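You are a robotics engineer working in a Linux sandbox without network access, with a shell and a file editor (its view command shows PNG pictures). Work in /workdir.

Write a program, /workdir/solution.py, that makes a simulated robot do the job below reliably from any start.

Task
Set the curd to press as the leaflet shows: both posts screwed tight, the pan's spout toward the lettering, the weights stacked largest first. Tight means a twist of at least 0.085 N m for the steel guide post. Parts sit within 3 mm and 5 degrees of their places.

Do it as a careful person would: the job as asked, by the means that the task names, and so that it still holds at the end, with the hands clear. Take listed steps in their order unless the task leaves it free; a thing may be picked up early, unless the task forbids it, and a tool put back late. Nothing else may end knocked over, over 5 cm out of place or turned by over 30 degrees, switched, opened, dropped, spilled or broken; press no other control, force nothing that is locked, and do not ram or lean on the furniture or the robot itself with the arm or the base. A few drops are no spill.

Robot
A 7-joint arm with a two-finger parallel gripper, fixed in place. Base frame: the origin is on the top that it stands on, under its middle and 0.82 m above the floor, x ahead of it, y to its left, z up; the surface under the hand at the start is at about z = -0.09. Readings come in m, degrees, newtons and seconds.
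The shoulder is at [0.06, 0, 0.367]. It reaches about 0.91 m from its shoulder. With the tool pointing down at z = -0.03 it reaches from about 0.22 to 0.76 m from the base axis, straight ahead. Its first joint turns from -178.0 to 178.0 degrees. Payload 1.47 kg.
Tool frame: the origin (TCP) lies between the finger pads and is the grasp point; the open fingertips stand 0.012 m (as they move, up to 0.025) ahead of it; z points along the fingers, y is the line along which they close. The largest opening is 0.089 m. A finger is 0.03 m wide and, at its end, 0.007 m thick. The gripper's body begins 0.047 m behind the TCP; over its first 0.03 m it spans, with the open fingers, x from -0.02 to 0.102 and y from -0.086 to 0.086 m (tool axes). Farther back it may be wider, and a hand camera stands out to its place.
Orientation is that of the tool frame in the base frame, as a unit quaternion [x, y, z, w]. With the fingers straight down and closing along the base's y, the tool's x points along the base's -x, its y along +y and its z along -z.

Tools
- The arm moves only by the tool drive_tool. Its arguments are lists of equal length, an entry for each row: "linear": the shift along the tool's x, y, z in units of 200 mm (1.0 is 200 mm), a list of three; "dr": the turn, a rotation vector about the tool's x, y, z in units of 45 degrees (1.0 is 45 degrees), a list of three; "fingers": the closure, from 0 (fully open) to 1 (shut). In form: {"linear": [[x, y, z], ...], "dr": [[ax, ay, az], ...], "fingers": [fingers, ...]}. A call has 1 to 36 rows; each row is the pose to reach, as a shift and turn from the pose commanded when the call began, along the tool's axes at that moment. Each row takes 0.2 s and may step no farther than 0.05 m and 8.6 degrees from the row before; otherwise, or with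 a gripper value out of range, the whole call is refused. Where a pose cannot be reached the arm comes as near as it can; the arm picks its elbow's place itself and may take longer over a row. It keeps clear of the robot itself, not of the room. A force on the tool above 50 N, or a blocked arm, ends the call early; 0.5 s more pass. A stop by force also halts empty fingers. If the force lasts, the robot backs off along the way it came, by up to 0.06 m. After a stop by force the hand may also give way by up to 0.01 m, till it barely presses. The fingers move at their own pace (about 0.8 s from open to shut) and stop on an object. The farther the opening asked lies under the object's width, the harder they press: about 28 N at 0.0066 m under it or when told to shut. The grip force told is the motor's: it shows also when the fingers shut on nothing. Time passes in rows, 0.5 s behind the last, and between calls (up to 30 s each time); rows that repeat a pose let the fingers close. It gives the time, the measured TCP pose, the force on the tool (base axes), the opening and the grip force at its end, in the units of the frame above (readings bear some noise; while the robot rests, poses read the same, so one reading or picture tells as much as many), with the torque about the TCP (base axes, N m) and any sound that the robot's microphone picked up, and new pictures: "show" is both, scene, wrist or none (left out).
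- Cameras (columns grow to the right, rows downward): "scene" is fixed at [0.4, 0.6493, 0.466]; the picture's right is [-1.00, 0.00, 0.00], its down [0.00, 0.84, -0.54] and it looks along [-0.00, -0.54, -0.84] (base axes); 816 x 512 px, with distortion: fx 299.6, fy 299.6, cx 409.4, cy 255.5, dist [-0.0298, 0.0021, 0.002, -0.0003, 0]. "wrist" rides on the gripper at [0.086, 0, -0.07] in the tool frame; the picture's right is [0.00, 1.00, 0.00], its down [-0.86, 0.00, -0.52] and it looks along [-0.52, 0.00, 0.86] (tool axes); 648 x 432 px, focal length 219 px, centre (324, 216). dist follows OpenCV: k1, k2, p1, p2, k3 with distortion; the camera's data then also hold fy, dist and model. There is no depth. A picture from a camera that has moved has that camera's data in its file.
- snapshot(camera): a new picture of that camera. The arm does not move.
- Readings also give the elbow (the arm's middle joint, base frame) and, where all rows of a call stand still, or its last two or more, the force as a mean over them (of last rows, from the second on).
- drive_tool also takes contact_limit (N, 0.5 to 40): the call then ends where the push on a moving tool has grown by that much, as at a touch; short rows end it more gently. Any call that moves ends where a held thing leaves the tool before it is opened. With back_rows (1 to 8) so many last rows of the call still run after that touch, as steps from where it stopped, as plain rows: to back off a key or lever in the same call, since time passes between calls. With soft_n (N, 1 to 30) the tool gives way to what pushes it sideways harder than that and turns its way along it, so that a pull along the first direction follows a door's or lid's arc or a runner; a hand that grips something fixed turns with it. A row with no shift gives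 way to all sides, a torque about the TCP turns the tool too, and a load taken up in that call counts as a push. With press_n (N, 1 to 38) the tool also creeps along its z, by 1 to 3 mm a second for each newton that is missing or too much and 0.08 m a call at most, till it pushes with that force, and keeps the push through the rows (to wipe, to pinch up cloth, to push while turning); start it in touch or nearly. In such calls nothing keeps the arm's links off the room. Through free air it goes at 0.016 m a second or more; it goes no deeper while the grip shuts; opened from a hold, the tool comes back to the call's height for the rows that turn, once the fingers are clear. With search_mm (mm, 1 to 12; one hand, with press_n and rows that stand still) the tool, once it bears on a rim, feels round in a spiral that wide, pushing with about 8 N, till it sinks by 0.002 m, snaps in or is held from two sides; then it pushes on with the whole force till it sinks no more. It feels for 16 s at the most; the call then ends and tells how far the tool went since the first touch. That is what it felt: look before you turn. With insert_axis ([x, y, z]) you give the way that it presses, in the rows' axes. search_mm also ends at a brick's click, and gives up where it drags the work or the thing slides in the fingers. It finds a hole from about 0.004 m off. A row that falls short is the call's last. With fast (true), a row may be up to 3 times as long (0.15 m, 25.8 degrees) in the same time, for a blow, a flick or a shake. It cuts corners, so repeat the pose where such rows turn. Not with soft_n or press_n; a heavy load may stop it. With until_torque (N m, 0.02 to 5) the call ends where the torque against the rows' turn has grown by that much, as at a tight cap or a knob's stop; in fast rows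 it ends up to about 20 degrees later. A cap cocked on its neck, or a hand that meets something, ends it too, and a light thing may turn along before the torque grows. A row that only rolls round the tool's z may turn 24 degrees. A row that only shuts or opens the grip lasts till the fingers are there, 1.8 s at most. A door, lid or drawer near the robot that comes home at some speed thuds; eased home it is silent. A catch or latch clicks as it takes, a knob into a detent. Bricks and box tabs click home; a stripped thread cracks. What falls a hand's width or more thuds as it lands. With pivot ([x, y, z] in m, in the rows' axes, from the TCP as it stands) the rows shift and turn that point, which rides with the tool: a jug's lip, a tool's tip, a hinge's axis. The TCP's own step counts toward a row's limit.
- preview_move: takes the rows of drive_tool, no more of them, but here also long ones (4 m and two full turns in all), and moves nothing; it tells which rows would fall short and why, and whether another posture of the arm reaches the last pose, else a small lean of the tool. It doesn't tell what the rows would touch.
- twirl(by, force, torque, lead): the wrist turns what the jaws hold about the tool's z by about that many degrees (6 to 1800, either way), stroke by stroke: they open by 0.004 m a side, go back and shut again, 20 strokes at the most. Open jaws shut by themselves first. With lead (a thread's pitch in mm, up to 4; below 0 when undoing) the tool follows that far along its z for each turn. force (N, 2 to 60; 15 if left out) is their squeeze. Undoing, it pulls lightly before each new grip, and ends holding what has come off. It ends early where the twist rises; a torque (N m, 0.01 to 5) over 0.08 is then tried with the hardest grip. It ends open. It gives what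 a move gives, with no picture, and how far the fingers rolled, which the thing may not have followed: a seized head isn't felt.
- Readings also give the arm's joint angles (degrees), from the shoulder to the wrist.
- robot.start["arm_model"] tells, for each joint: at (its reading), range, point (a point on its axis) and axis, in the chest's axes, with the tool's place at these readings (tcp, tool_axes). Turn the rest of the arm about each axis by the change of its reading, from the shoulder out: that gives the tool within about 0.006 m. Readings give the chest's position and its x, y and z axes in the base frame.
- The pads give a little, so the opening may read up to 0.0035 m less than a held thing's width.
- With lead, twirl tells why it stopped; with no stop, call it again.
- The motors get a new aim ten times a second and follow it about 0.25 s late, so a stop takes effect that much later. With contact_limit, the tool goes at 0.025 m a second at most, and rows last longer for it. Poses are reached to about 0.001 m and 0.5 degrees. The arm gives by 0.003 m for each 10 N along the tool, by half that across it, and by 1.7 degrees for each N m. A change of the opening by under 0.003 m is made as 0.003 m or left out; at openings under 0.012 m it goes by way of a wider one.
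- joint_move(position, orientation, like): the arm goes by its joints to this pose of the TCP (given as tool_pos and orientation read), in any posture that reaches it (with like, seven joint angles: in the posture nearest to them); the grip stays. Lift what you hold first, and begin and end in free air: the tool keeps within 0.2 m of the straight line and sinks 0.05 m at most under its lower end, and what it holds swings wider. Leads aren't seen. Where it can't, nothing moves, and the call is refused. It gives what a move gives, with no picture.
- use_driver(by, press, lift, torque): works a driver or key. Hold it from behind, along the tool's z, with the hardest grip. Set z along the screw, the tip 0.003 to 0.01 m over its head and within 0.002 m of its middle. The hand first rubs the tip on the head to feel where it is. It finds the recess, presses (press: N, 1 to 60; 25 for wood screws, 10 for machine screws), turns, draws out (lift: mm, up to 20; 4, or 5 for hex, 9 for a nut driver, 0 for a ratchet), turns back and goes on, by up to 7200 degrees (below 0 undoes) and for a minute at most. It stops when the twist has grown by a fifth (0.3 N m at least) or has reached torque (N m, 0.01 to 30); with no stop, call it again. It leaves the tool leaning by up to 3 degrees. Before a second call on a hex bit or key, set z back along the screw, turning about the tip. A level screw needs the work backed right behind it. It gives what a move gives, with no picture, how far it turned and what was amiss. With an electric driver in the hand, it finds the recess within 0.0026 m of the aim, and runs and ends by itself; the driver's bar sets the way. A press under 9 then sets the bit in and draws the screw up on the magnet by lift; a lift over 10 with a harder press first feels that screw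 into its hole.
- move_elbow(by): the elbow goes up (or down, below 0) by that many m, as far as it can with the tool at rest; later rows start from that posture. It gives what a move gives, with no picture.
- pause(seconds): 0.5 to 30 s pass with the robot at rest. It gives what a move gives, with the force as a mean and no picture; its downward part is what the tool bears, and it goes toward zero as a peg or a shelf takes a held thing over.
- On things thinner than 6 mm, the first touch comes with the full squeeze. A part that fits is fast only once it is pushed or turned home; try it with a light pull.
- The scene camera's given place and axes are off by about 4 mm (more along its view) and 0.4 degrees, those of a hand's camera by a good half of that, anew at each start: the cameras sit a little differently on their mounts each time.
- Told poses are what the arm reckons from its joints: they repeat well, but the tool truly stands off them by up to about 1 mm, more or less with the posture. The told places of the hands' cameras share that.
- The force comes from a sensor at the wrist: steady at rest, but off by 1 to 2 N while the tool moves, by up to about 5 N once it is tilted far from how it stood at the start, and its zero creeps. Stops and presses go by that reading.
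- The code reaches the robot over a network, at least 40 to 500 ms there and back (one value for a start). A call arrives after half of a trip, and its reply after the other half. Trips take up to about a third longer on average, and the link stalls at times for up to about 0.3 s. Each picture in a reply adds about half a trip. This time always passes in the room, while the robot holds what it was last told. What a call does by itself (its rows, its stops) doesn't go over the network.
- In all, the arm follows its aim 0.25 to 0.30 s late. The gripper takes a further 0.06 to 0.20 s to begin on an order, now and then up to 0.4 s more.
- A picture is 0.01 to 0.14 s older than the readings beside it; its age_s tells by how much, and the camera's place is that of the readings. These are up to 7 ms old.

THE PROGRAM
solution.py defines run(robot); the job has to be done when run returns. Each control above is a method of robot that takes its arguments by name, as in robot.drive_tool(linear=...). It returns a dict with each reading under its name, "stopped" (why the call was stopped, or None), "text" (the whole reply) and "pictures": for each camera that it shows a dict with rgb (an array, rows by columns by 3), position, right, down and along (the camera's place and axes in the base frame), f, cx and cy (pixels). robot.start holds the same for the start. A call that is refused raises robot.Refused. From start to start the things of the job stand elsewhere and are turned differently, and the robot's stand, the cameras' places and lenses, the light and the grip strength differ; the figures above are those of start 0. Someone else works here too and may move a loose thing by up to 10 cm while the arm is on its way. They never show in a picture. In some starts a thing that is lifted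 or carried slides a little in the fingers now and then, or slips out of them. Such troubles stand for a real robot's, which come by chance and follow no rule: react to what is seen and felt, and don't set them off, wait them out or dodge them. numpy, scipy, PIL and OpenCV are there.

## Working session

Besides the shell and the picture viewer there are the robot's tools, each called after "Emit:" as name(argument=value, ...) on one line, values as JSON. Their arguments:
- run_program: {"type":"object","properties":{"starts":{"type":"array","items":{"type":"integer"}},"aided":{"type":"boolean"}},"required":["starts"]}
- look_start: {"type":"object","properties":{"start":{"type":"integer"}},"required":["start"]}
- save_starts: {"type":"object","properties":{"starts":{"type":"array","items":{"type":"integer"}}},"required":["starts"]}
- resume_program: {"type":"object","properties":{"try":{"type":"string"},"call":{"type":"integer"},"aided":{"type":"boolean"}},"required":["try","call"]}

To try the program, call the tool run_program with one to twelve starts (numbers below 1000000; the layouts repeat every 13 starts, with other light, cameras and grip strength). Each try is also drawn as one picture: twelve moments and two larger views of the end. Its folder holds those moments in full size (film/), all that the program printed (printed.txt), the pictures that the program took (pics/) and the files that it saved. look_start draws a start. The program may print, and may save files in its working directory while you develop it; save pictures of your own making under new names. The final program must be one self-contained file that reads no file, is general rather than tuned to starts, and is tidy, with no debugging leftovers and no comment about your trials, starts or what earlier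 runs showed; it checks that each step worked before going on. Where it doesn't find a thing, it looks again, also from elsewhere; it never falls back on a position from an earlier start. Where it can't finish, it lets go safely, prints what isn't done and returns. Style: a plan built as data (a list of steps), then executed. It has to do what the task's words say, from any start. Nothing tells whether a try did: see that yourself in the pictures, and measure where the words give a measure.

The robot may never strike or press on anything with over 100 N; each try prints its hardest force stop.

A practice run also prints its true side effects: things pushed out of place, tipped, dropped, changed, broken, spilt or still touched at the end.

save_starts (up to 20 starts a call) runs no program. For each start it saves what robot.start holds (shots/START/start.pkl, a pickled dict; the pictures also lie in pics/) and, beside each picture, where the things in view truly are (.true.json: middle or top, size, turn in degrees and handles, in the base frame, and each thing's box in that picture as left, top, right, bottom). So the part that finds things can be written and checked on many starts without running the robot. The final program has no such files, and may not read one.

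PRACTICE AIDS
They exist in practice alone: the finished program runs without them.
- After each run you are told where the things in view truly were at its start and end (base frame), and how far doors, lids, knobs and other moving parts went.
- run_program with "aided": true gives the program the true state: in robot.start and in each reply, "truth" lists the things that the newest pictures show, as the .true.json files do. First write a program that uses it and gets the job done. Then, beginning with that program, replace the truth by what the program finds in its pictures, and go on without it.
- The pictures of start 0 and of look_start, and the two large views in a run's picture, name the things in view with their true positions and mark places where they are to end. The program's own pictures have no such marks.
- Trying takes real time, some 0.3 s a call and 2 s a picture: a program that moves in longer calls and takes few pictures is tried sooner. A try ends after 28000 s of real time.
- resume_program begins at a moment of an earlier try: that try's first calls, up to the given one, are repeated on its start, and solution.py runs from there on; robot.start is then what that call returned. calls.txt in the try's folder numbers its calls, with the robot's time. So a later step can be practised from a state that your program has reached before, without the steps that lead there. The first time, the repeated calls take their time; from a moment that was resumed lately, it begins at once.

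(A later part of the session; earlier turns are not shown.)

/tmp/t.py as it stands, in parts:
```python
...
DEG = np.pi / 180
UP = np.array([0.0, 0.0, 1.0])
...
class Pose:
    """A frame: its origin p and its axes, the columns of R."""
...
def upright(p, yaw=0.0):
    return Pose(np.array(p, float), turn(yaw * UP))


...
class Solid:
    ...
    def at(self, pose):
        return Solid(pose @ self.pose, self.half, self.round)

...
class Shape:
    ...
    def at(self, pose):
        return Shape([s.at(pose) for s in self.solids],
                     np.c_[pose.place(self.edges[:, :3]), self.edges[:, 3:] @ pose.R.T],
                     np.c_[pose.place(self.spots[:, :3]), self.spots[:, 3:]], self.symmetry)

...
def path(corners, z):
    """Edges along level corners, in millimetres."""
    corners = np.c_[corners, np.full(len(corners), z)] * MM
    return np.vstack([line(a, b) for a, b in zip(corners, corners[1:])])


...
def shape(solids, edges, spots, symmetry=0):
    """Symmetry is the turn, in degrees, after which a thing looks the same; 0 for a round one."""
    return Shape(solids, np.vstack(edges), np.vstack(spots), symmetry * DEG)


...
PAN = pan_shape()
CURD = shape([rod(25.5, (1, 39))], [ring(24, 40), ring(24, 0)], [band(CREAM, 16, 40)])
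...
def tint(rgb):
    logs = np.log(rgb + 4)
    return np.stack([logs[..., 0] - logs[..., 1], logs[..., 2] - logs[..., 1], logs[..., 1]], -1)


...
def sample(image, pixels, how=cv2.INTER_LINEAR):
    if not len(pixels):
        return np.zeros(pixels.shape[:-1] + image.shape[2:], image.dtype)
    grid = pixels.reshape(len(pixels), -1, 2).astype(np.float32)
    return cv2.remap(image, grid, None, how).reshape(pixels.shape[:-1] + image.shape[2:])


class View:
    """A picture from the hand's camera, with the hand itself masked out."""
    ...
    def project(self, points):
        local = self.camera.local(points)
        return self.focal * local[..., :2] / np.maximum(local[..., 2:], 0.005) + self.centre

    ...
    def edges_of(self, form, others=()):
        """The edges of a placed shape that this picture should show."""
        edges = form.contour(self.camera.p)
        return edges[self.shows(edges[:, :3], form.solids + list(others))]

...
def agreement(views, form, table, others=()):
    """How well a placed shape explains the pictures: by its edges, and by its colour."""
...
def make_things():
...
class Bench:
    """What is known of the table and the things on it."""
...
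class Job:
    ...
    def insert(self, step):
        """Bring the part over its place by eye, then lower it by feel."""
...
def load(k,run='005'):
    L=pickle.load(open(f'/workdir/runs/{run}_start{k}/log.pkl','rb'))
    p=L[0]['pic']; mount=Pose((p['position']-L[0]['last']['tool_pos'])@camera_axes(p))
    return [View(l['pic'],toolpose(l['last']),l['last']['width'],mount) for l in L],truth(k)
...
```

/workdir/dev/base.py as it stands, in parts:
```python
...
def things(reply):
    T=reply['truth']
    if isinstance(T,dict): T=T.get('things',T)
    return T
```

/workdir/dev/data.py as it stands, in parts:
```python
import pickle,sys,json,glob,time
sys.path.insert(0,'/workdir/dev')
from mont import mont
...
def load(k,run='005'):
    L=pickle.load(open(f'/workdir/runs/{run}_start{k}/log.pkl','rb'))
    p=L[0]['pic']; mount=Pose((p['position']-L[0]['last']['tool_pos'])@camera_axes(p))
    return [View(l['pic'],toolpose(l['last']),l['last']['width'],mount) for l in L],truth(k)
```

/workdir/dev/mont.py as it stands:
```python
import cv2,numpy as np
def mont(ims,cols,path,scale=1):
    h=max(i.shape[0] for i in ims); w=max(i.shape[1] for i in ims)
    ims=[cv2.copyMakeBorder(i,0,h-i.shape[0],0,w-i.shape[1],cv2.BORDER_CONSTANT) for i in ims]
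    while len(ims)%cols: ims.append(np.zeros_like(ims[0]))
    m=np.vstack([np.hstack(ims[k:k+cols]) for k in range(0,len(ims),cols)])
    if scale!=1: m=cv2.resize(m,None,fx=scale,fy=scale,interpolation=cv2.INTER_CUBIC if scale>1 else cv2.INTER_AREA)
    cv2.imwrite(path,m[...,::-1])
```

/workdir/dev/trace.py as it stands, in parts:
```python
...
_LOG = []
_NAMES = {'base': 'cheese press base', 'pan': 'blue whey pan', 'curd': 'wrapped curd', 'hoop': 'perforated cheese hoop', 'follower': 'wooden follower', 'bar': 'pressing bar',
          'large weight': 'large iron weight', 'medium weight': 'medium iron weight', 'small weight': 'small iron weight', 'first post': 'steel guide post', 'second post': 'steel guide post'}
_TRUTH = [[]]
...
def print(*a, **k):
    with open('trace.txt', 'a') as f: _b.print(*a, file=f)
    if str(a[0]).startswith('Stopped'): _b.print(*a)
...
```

```bash
cd /workdir
cat > dev/logs.py <<'E'
import pickle,sys,glob,time
sys.path.insert(0,'/workdir/dev')
from mont import mont
np.set_printoptions(precision=2,suppress=True,linewidth=190)
def readlog(run):
    L=[]
    with open(glob.glob(f'/workdir/runs/{run}')[0]+'/log.pkl','rb') as f:
        while True:
            try: L.append(pickle.load(f))
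            except EOFError: return L
def view(l,mount=None): return View(dict(l['pic'],rgb=cv2.imdecode(l['jpg'],1)),Pose(*l['tool']),l['width'],mount or Pose(*l['mount']))
TH=make_things()
NAMES={'base':'cheese press base','pan':'blue whey pan','curd':'wrapped curd','hoop':'perforated cheese hoop','follower':'wooden follower','bar':'pressing bar','large weight':'large iron weight','medium weight':'medium iron weight','small weight':'small iron weight','first post':'steel guide post','second post':'steel guide post'}
def truepose(l,name,near=None):
    c=[t for t in l['truth'] if t['name']==NAMES[name]]
    if not c: return None
    t=min(c,key=lambda t:np.linalg.norm(np.array(t['centre'])-near)) if near is not None else c[0]
    P=upright(np.array(t['centre'])-TH[name].shape.edges[:,2].max()/2*UP,t['yaw']*DEG)
    return P@Pose(np.array([0,0.013,0])) if name=='pan' else P
def draw(v,forms,centre=None,size=160,out=400,text=''):
    im=v.image
    if centre is None: A=np.array([[1.,0,0],[0,1,0]]); wh=(648,432)
    else: c=v.project(centre); s=out/size; A=np.array([[s,0,out/2-s*c[0]],[0,s,out/2-s*c[1]]]); wh=(out,out)
    im=cv2.warpAffine(im,A,wh,flags=cv2.INTER_CUBIC).clip(0,255).astype(np.uint8)
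    for f,col in zip(forms,[(255,0,0),(0,255,0),(0,255,255)]+[(255,0,255)]*30):
        for x in v.project(v.edges_of(f)[:,:3])@A[:,:2].T+A[:,2]: cv2.circle(im,tuple(np.round(x).astype(int)),1,col,-1)
    cv2.putText(im,text,(3,14),0,0.45,(255,255,0)); return im
def benchof(l):
    B=Bench.__new__(Bench); B.mount=Pose(*l['mount']); B.level=l['level']; B.table=l['table']; B.relief=None; B.things=make_things(); B.base=B.things['base']
    for n,(p,R,s) in l['things'].items(): B.things[n].pose=Pose(p,R); B.things[n].seat=s and Pose(*s)
    return B
E
cat > py.sh <<'E'
#!/bin/bash
f=$1; shift; cd /workdir; cat src/[0-9][0-9]_*.py dev/logs.py $f > /tmp/t_$$.py && python3 /tmp/t_$$.py "$@"; rm /tmp/t_$$.py
E
chmod +x py.sh
cat > /tmp/a.py <<'E'
ims=[]
for run in ('011_start0','011_start6'):
    L=readlog(run); I=[i for i,l in enumerate(L) if l['held']=='curd']
    for i in (I[0]-1,I[0],I[1],I[-1]):
        l=L[i]; P=truepose(l,'curd'); ims.append(draw(view(l),[CURD.at(P)],P.p+0.02*UP,200,360,f'{run} {i}'))
L=readlog('011_start2'); 
for i in (3,4,5,6):
    l=L[i]; P=upright([0.753,0.35,-0.09],-136*DEG)@Pose(np.array([0,0.013,0])); v=view(L[i],Pose(*L[-1]['mount'])); ims.append(draw(v,[],P.p,120,360))
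    s=PAN.at(P).spots; print(agreement([v],PAN.at(P),L[-1]['table']),np.median(tint(sample(v.image,v.project(s[:,:3])))-L[-1]['table'],0),np.median(sample(v.image,v.project(s[:,:3])),0))
mont(ims,4,'pics/a.png')
E
./py.sh /tmp/a.py; grep -v '^   ' runs/011_start0/trace.txt | cut -c1-170 | sed -n '51,200p' | grep -v follow_press
```

```text
(np.float64(0.7087781607082748), np.float64(0.6664054629049803)) [-0.53  0.64 -0.4 ] [ 89.34 126.8  168.35]
(np.float64(0.12138476728296839), np.float64(0.0)) [-0.21  0.37 -3.89] [0. 0. 0.]
(np.float64(0.0), np.float64(0.0)) [-0.21  0.37 -3.89] [0. 0. 0.]
(np.float64(0.805122637776763), np.float64(0.3072134256362915)) [-0.36  0.55 -0.09] [149.12 174.48 208.57]
curd off [-0.6 -0.5 -3.2] twist 0.0 lean 0.3159868446318968 (np.float64(0.227150680145208), np.float64(0.779252093571883))
  best_grasp: hoop r 0.770 tilt 28 at [-3.5 -0.9 63.7] yaw -18 [3.1s]
  search: hoop 0.83 err [0.2 0.  0.6] lean 0.0/0 [0.0s]
  search: hoop 0.82 err [ 0.3 -0.3  0.6] lean 0.0/0 [0.1s]
  regard: hoop 0.87 hold [-27.   -0.3  58.5] [26.9  0.3] err [-0.6 -1.2  0. ] lean 0.1/0 [0.0s]
  regard: hoop 0.85 hold [-27.   -0.2  58.4] [26.9  0.3] err [ 0.  -0.6  0.4] lean 0.3/0 [0.0s]
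  regard: hoop 0.89 hold [-26.8  -0.1  58.4] [26.8  0.2] err [ 0.5 -0.7  0.7] lean 0.3/0 [0.0s]
  lower: False above 41.6 [0.0s]
  regard: hoop 0.91 hold [-25.8   0.1  58.8] [25.7 -0.1] err [ 0.4 -0.9  0.8] lean 1.4/2 [0.0s]
  regard: hoop 0.92 hold [-25.7   0.2  58.8] [25.6 -0.2] err [ 0.1 -0.4  0.2] lean 0.4/0 [0.0s]
  lower: True above 0.4 [0.0s]
hoop off [ 1.2 -0.1  0.5] twist 0.0 lean 0.33122120242403263 (np.float64(0.9518024873600737), np.float64(0.7632456238453205))
  best_grasp: follower r 0.703 tilt 0 at [ 0.   0.  54.9] yaw -0 [1.4s]
  search: follower 0.60 err [-0.2 -0.8  0.6] lean 0.0/0 [0.1s]
  search: follower 0.53 err [-0.3 -0.9  0.4] lean 0.0/0 [0.1s]
  regard: follower 0.74 hold [ 0.   0.1 55.1] [-0.2 -0.1] err [-0.3 -0.2 -0.1] lean 0.0/0 [0.0s]
  regard: follower 0.65 hold [ 0.   0.  55.1] [-0.1 -0.1] err [0.3 0.  0.8] lean 0.3/0 [0.0s]
  regard: follower 0.72 hold [ 0.   0.1 55.2] [-0.1 -0.1] err [ 0.2 -0.8 -0.4] lean 0.3/0 [0.0s]
  lower: True above -1.0 [0.0s]
follower off [ 0.6 -0.4 -1.3] twist 0.0 lean 0.12936168063236678 (np.float64(0.6889443464248299), np.float64(0.5707593835317172))
  best_grasp: bar r 0.577 tilt 0 at [ 0.   0.  89.9] yaw 34 [0.3s]
  search: bar 0.80 err [-0.4 -0.6  0.5] lean 0.0/0 yaw -0.3 [0.2s]
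  search: bar 0.79 err [-0.3 -0.7  0.4] lean 0.0/0 yaw -0.3 [0.2s]
  regard: bar 0.87 hold [-0.  -0.  90.2] [0. 0.] err [-0.2 -0.7  0.6] lean 0.1/0 yaw -0.2 [0.0s]
  regard: bar 0.77 hold [-0.1  0.  90.1] [0.1 0. ] err [-0.4 -0.8  0.7] lean 0.2/0 yaw 0.3 [0.0s]
  regard: bar 0.82 hold [-0.1  0.  90.2] [0.2 0. ] err [-0.  -0.4  0.8] lean 0.1/0 yaw -0.2 [0.0s]
  lower: True above -0.8 [0.0s]
bar off [-0.6 -0.3 -0.8] twist 0.019252136583773734 lean 0.07767686904907717 (np.float64(0.746548286771679), np.float64(0.8087356036359613))
  best_grasp: large weight r 0.493 tilt 0 at [ 0.   0.  40.7] yaw -31 [1.5s]
  search: large weight 0.83 err [-0.  -0.3  0.4] lean 0.0/0 [0.0s]
  search: large weight 0.78 err [-0.1 -0.4  0.2] lean 0.0/0 [0.0s]
  regard: large weight 0.77 hold [-0.1 -0.  41.1] [-0.4  0.3] err [-0.2 -0.7 -0.5] lean 0.5/0 [0.0s]
  regard: large weight 0.66 hold [-0.1 -0.  41.3] [-0.7  0.3] err [ 0.  -0.3 -0.3] lean 0.1/1 [0.0s]
  regard: large weight 0.73 hold [-0.1 -0.  41.5] [-0.9  0.3] err [-0.2 -0.6 -0.9] lean 0.3/1 [0.0s]
  lower: True above -0.7 [0.0s]
large weight off [-1.  -0.9 -0.5] twist 0.0 lean 0.296860190287499 (np.float64(0.6283470961165368), np.float64(0.7492282738288244))
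  best_grasp: medium weight r 0.737 tilt 16 at [-1.  -3.9 29.1] yaw 7 [2.0s]
  search: medium weight 0.81 err [ 0.3 -0.5  0.7] lean 0.0/0 [0.1s]
  search: medium weight 0.70 err [ 0.4 -0.7  0.6] lean 0.0/0 [0.1s]
  regard: medium weight 0.76 hold [-4.8  0.1 29.4] [15.6  0.2] err [-0.4 -0.2  0. ] lean 0.4/0 [0.0s]
  regard: medium weight 0.66 hold [-4.8  0.1 29.5] [15.2  0.2] err [ 0.1 -0.6 -0.1] lean 0.5/0 [0.0s]
  regard: medium weight 0.67 hold [-4.9  0.  29.6] [14.9  0.2] err [-0.2 -0.4 -0.1] lean 0.3/1 [0.0s]
  lower: True above -0.9 [0.0s]
medium weight off [-0.6 -1.3 -1. ] twist 0.0 lean 0.362707574137193 (np.float64(0.6712197223314811), np.float64(0.7358534986322577))
  best_grasp: small weight r 0.662 tilt 0 at [ 0.   0.  29.7] yaw 3 [1.1s]
  search: small weight 0.83 err [-0.1 -0.6  0.5] lean 0.0/0 [0.1s]
  search: small weight 0.69 err [-0.4 -0.5  0.4] lean 0.0/0 [0.1s]
  regard: small weight 0.73 hold [-0.  0. 30.] [ 0.  -0.1] err [-1.1 -0.4  0.4] lean 0.1/0 [0.0s]
  regard: small weight 0.62 hold [ 0.   0.  30.1] [-0.  -0.1] err [-0.3 -0.9 -0.9] lean 0.2/0 [0.0s]
  regard: small weight 0.67 hold [ 0.1  0.  30.2] [-0.3 -0.1] err [-0.  -0.5 -0.2] lean 0.1/0 [0.0s]
  lower: True above -0.5 [0.0s]
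small weight off [-0.4 -0.6 -0.8] twist 0.0 lean 0.16235304456318111 (np.float64(0.6527355848077627), np.float64(0.5371126670103806))
```

View /workdir/pics/a.png

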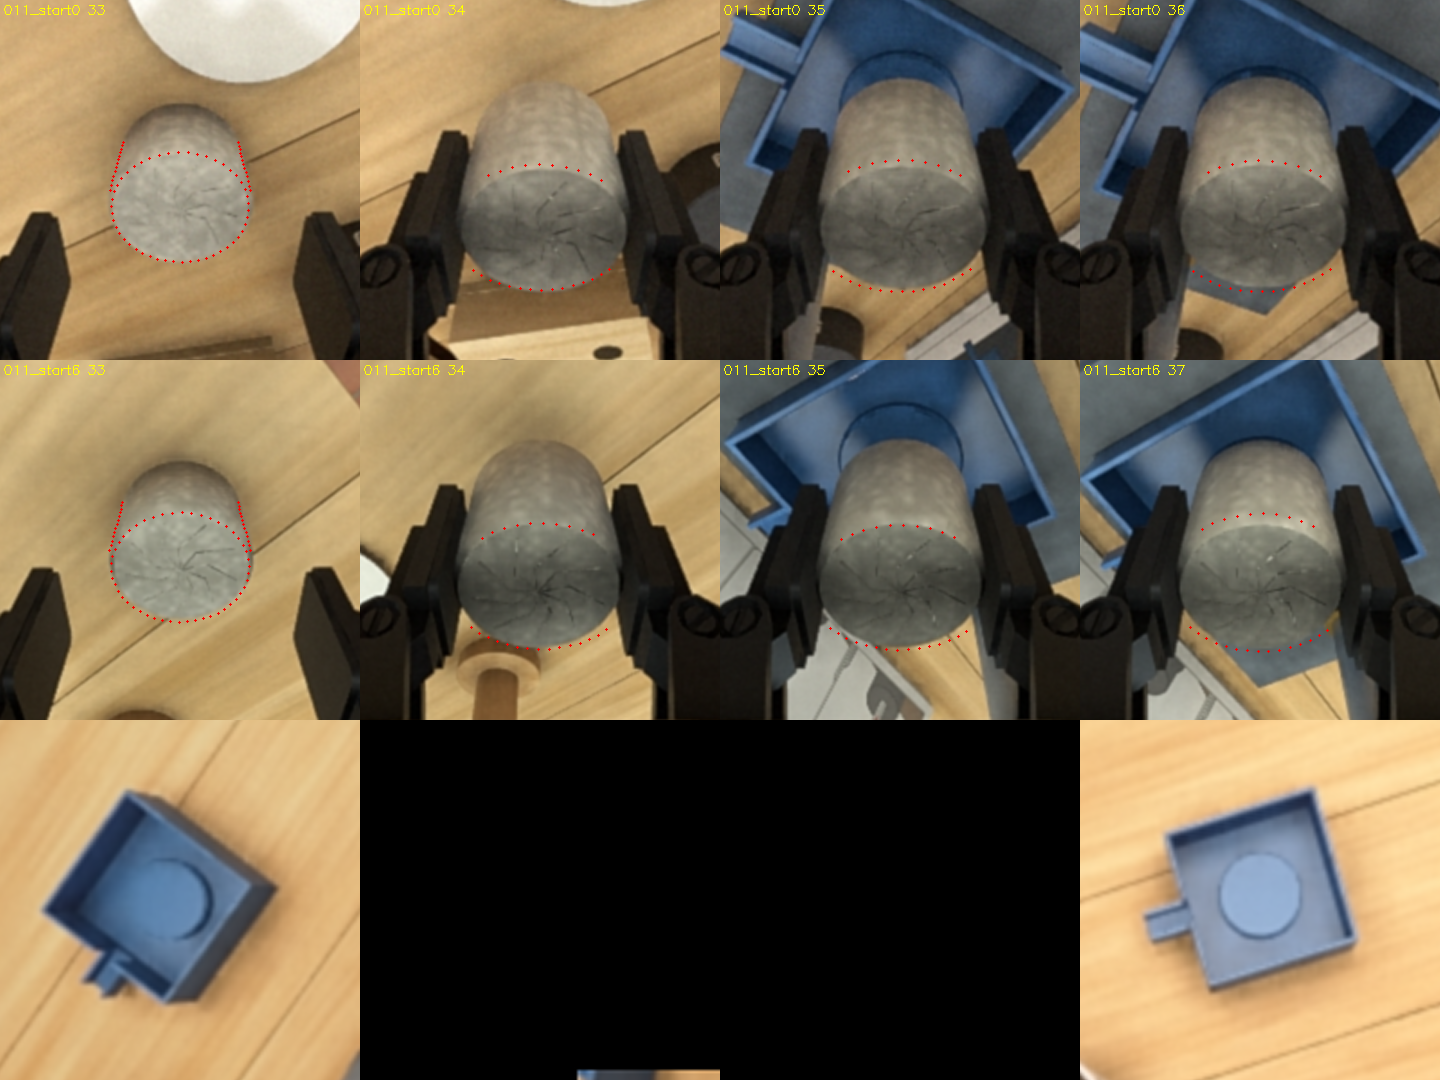

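```bash
cd /workdir && ls -la . src dev && cat build.sh py.sh && wc -l src/*
```

```text
.:
total 116
drwxr-xr-x  8 agent agent  4096 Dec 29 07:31 .
drwxr-xr-x 22 root  root   4096 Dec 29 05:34 ..
-rwxr-xr-x  1 agent agent   172 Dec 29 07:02 build.sh
drwxr-xr-x  2 agent agent  4096 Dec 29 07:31 dev
drwxr-xr-x  2 agent agent  4096 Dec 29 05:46 pics
-rwxr-xr-x  1 agent agent   138 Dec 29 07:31 py.sh
drwxr-xr-x 25 agent agent  4096 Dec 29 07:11 runs
drwxr-xr-x 28 agent agent  4096 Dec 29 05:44 shots
-rw-r--r--  1 agent agent 67732 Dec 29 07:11 solution.py
drwxr-xr-x  2 agent agent  4096 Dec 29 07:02 src
drwxr-xr-x  3 agent agent  4096 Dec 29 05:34 start0

dev:
total 100
drwxr-xr-x 2 agent agent 4096 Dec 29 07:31 .
drwxr-xr-x 8 agent agent 4096 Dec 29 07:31 ..
-rw-r--r-- 1 agent agent 3802 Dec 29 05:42 base.py
-rw-r--r-- 1 agent agent 1299 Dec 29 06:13 col.py
-rw-r--r-- 1 agent agent  672 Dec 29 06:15 common.py
-rw-r--r-- 1 agent agent 1285 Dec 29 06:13 data.py
-rw-r--r-- 1 agent agent 7219 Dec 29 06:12 dims.py
-rw-r--r-- 1 agent agent 1197 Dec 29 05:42 e1.py
-rw-r--r-- 1 agent agent  770 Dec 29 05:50 e2.py
-rw-r--r-- 1 agent agent 1045 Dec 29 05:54 e3.py
-rw-r--r-- 1 agent agent 1365 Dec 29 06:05 e4.py
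-rw-r--r-- 1 agent agent 2018 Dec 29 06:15 e5.py
-rw-r--r-- 1 agent agent 2653 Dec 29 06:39 e6.py
-rw-r--r-- 1 agent agent 2077 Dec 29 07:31 logs.py
-rw-r--r-- 1 agent agent  504 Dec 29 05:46 mont.py
-rw-r--r-- 1 agent agent 1621 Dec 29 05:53 ov.py
-rw-r--r-- 1 agent agent  711 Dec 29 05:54 t_arm.py
-rw-r--r-- 1 agent agent 1665 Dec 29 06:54 t_det.py
-rw-r--r-- 1 agent agent  715 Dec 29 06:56 t_leaf.py
-rw-r--r-- 1 agent agent 1986 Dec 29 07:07 t_plan.py
-rw-r--r-- 1 agent agent 5253 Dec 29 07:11 trace.py
-rw-r--r-- 1 agent agent  664 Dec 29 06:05 truthbench.py
-rw-r--r-- 1 agent agent 1471 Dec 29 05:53 vis.py

src:
total 80
drwxr-xr-x 2 agent agent  4096 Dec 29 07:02 .
drwxr-xr-x 8 agent agent  4096 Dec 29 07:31 ..
-rw-r--r-- 1 agent agent  4052 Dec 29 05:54 10_geometry.py
-rw-r--r-- 1 agent agent  6110 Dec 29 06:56 20_shapes.py
-rw-r--r-- 1 agent agent  4273 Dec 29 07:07 30_arm.py
-rw-r--r-- 1 agent agent 14360 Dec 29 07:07 40_vision.py
-rw-r--r-- 1 agent agent  6252 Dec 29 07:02 50_bench.py
-rw-r--r-- 1 agent agent  7774 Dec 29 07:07 60_hand.py
-rw-r--r-- 1 agent agent 19658 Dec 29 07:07 70_job.py
#!/bin/bash
cd /workdir; cat src/[0-9][0-9]_*.py > solution.py
for f in "$@"; do cat dev/$f.py >> solution.py; done
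python3 -m py_compile solution.py && rm -rf __pycache__
#!/bin/bash
f=$1; shift; cd /workdir; cat src/[0-9][0-9]_*.py dev/logs.py $f > /tmp/t_$$.py && python3 /tmp/t_$$.py "$@"; rm /tmp/t_$$.py
  132 src/10_geometry.py
  130 src/20_shapes.py
   86 src/30_arm.py
  278 src/40_vision.py
  136 src/50_bench.py
  152 src/60_hand.py
  407 src/70_job.py
 1321 total
```

```bash
cd /workdir && cat src/00* src/10_geometry.py src/20_shapes.py 2>/dev/null
```

```text
from dataclasses import dataclass, field

import cv2
import numpy as np
from scipy import ndimage
from scipy.spatial.transform import Rotation

MM = 0.001
DEG = np.pi / 180
UP = np.array([0.0, 0.0, 1.0])


class Trouble(Exception):
    """A step did not come off as meant."""


# ---------------------------------------------------------------- geometry

def unit(v):
    return v / np.linalg.norm(v, axis=-1, keepdims=True)


def wrap(angle):
    return (angle + np.pi) % (2 * np.pi) - np.pi


def turn(vector):
    return cv2.Rodrigues(np.asarray(vector, float))[0]


def turn_of(matrix):
    return Rotation.from_matrix(matrix).as_rotvec()


def heading(yaw):
    return np.array([np.cos(yaw), np.sin(yaw), 0.0])


@dataclass
class Pose:
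    """A frame: its origin p and its axes, the columns of R."""
    p: np.ndarray
    R: np.ndarray = field(default_factory=lambda: np.eye(3))

    def __matmul__(self, other):
        return Pose(self.place(other.p), self.R @ other.R)

    def place(self, local):
        return np.asarray(local) @ self.R.T + self.p

    def local(self, points):
        return (points - self.p) @ self.R

    def inverse(self):
        return Pose(-self.p @ self.R, self.R.T)

    def shifted(self, by):
        return Pose(self.p + by, self.R)

    def turned(self, vector, about):
        Q = turn(vector)
        return Pose(about + Q @ (self.p - about), Q @ self.R)

    @property
    def yaw(self):
        return np.arctan2(self.R[1, 0], self.R[0, 0])

    @property
    def lean(self):
        return np.arccos(min(1.0, abs(self.R[2, 2])))


def upright(p, yaw=0.0):
    return Pose(np.array(p, float), turn(yaw * UP))


def pointing_down(yaw, tilt=0.0):
    """Tool axes with the camera toward yaw; a tilt swings the fingers that way."""
    return turn(yaw * UP) @ np.diag([1.0, -1.0, -1.0]) @ turn([0, tilt, 0])


@dataclass
class Solid:
    """A box, or a cylinder along z, about the origin of its pose."""
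    pose: Pose
    half: np.ndarray
    round: bool = False

    def at(self, pose):
        return Solid(pose @ self.pose, self.half, self.round)

    def distance(self, points):
        local = self.pose.local(points)
        out = np.abs(local) - self.half
        if self.round:
            out[..., 0] = np.hypot(local[..., 0], local[..., 1]) - self.half[0]
            out = out[..., ::2]
        return np.linalg.norm(np.maximum(out, 0), axis=-1) + np.minimum(out.max(-1), 0)

    def hides(self, points, eye, slack=0.4 * MM):
        """Which points lie behind the solid as seen from eye."""
        a, half = self.pose.local(points), self.half - slack
        d = self.pose.local(eye) - a + 1e-12
        ends = np.stack([(-half - a) / d, (half - a) / d])
        enter, leave = ends.min(0), ends.max(0)
        if self.round:
            dd, ad = (d[:, :2] ** 2).sum(1), (a[:, :2] * d[:, :2]).sum(1)
            root = np.sqrt(np.maximum(ad ** 2 - dd * ((a[:, :2] ** 2).sum(1) - half[0] ** 2), 0))
            enter[:, 0], leave[:, 0] = (-ad - root) / dd, (-ad + root) / dd
        return np.maximum(enter.max(1), 0) < np.minimum(leave.min(1), 1)

    def skin(self, pitch):
        """Points over the surface, about pitch apart."""
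        spans = [np.linspace(-h, h, 2 + int(2 * h / pitch)) for h in self.half]
        if self.round:
            ring = np.linspace(0, 2 * np.pi, 8 + int(6 * self.half[0] / pitch), endpoint=False)
            grid = np.array([self.half[0] * heading(a) + z * UP for a in ring for z in spans[2]])
        else:
            grid = np.stack(np.meshgrid(*spans), -1).reshape(-1, 3)
            grid = grid[np.isclose(np.abs(grid), self.half).any(1)]
        return self.pose.place(grid)


def block(x, y, z):
    """A box from three spans in millimetres."""
    spans = np.sort(np.array([x, y, z], float)) * MM
    return Solid(Pose(spans.mean(1)), np.ptp(spans, axis=1) / 2)


def rod(radius, z, x=0, y=0):
    """An upright cylinder, in millimetres."""
    return Solid(Pose(np.array([x, y, np.mean(z)]) * MM), np.array([radius, radius, np.ptp(z) / 2]) * MM, True)


# ---------------------------------------------------------------- what the things look like

# Colours as log ratios (red to green, blue to green, green), less those of the table top.
WOOD = (0.0, 0.0, 0.0)
SLATE = (-0.23, 0.36, -0.39)
BLUE = (-0.5, 0.61, -0.23)
CREAM = (-0.15, 0.28, 0.22)
WALNUT = (0.1, 0.08, -0.53)
IRON = (-0.16, 0.31, -0.62)
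STEEL = (-0.17, 0.34, 0.15)
PINE = (-0.05, 0.05, 0.08)
PAPER = (-0.14, 0.27, -0.04)


@dataclass
class Shape:
    """Solids that block sight and motion, edges (point, direction) and spots (point, colour)."""
    solids: list
    edges: np.ndarray
    spots: np.ndarray
    symmetry: float = 0.0

    def at(self, pose):
        return Shape([s.at(pose) for s in self.solids],
                     np.c_[pose.place(self.edges[:, :3]), self.edges[:, 3:] @ pose.R.T],
                     np.c_[pose.place(self.spots[:, :3]), self.spots[:, 3:]], self.symmetry)

    def __add__(self, other):
        return Shape(self.solids + other.solids, np.vstack([self.edges, other.edges]),
                     np.vstack([self.spots, other.spots]), self.symmetry)

    @property
    def radius(self):
        return np.hypot(*self.edges[:, :2].T).max()

    def contour(self, eye):
        """The edges, and the outlines of the round solids as seen from eye."""
        rows = [self.edges]
        for s in self.solids:
            x, y, _ = s.pose.local(eye)
            if s.round and s.half[2] > 2 * MM and np.hypot(x, y) > 1.3 * s.half[0]:
                for side in (-1, 1):
                    rim = s.half[0] * heading(np.arctan2(y, x) + side * np.arccos(s.half[0] / np.hypot(x, y)))
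                    rows.append(line(*s.pose.place([rim - s.half[2] * UP, rim + s.half[2] * UP])))
        return np.vstack(rows)


def line(a, b, pitch=3 * MM):
    count = max(1, round(np.linalg.norm(b - a) / pitch))
    share = (np.arange(count)[:, None] + 0.5) / count
    return np.c_[a + share * (b - a), np.tile(unit(b - a), (count, 1))]


def path(corners, z):
    """Edges along level corners, in millimetres."""
    corners = np.c_[corners, np.full(len(corners), z)] * MM
    return np.vstack([line(a, b) for a, b in zip(corners, corners[1:])])


def frame(x, y, z):
    return path([(x, y), (-x, y), (-x, -y), (x, -y), (x, y)], z)


def ring(radius, z, x=0, y=0):
    angles = np.linspace(0, 2 * np.pi, max(16, round(2 * radius)), endpoint=False)
    return np.array([np.r_[(radius * heading(a) + (x, y, z)) * MM, heading(a + np.pi / 2)] for a in angles])


def patch(colour, xs, ys, z):
    return np.array([(x * MM, y * MM, z * MM, *colour) for x in xs for y in ys])


def band(colour, radius, z):
    return np.array([(*(radius * heading(a) + z * UP) * MM, *colour) for a in np.arange(0, 360, 30) * DEG])


def shape(solids, edges, spots, symmetry=0):
    """Symmetry is the turn, in degrees, after which a thing looks the same; 0 for a round one."""
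    return Shape(solids, np.vstack(edges), np.vstack(spots), symmetry * DEG)


def weight_shape(radius, height):
    return shape([rod(radius, (0, height))], [ring(radius - 0.3, height), ring(7.5, height), ring(radius - 0.3, 0)],
                 [band(IRON, radius - 6, height)])


def pan_shape():
    def rim(a):
        return path([(8, -a), (a, -a), (a, a), (-a, a), (-a, -a), (-8, -a)], 22)
    walls = [block((-48, 48), (side * 45.3, side * 48), (0, 22)) for side in (-1, 1)]
    walls += [block((side * 45.3, side * 48), (-48, 48), (0, 22)) for side in (-1, 1)]
    return shape(walls + [block((-48, 48), (-48, 48), (0, 4)), block((-8, 8), (-74, -48), (4, 12.5)), rod(25, (4, 10))],
                 [rim(47.8), rim(45.2), frame(47.2, 47.2, 0), frame(45.2, 45.2, 4), ring(24.8, 10),
                  path([(7.7, -48), (7.7, -73), (-7.7, -73), (-7.7, -48)], 12.5)],
                 [band(BLUE, 18, 10), patch(BLUE, (-2, 2), (-68, -63, -58), 12.6)], 360)


def leaflet_shape():
    face = Solid(Pose(np.array([0, -21.5, 132]) * MM, turn([-29 * DEG, 0, 0])), np.array([210, 1.5, 152]) * MM)
    corners = face.pose.place(np.array([(1, -1, 1), (-1, -1, 1), (-1, -1, -1), (1, -1, -1), (1, -1, 1)]) * face.half)
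    props = [block((-200, 200), (y, 96), (0, 1.6 * (y + 96))) for y in (-60, -20, 20)]
    spots = [patch(PAPER, (-202, 202), [0.554 * z - 99], z) for z in range(10, 260, 30)]
    spots += [patch(WOOD, (-222, 222), [0.554 * z - 99], z) for z in range(0, 70, 10)]
    spots += [patch(PAPER, (-120, -40, 40, 120), [0.554 * z - 99], z) for z in (10, 130, 250)]
    return shape([face] + props, [line(a, b, 6 * MM) for a, b in zip(corners, corners[1:])],
                 spots + [patch(WOOD, range(-200, 201, 50), [-110], 0)], 360)


STUDS = (-85, 85)
RACK_HOLES = (-30, 30)
BASE = shape([block((-110, 110), (-65, 65), (0, 24.4))] + [rod(3.9, (27, 38), x) for x in STUDS],
             [frame(109.8, 64.9, 24.4), frame(109.8, 64.9, 0), frame(49, 49, 24.4)]
             + [ring(11, 27, x) for x in STUDS] + [ring(3, 39, x) for x in STUDS],
             [patch(SLATE, (-100, -62, 62, 100), (-54, -27, 27, 54), 24.4)], 180)
POST = shape([rod(8, (0, 157))], [ring(5.6, 160), ring(8, 0)], [band(STEEL, 2.5, 160)])
RACK = shape([block((-55, 55), (-32, 32), (0, 36))], [frame(55, 32, 35.7), frame(55, 32, 0)],
             [patch(PINE, (-45, -15, 15, 45), (-22, 22), 36)], 180)
PAN = pan_shape()
CURD = shape([rod(25.5, (1, 39))], [ring(24, 40), ring(24, 0)], [band(CREAM, 16, 40)])
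HOOP = shape([rod(30.5, (0, 70))], [ring(30.5, 70), ring(28, 70), ring(30.5, 0)], [band(CREAM, 29.2, 70)])
FOLLOWER = shape([rod(26.2, (0, 11.6)), rod(13, (11.6, 56))],
                 [ring(26.2, 11.6), ring(26.2, 0), ring(12.5, 56), ring(13, 11.6)], [band(WOOD, 8, 56)])
BAR = shape([block((-106, 106), (-22, 22), (0, 15.2)), rod(6, (15.2, 98))],
            [frame(106, 22, 15.2), frame(106, 22, 0), ring(3.6, 100)] + [ring(8.8, 15.2, x) for x in STUDS],
            [patch(WALNUT, (-101, -65, -35, 35, 65, 101), (-14, 14), 15.2)], 180)
LARGE, MEDIUM, SMALL = weight_shape(29, 28), weight_shape(25, 23), weight_shape(21, 22)
COASTER = shape([rod(44, (0, 6))], [ring(44, 6)], [band(CREAM, 32, 6)])
LEAFLET = leaflet_shape()
```

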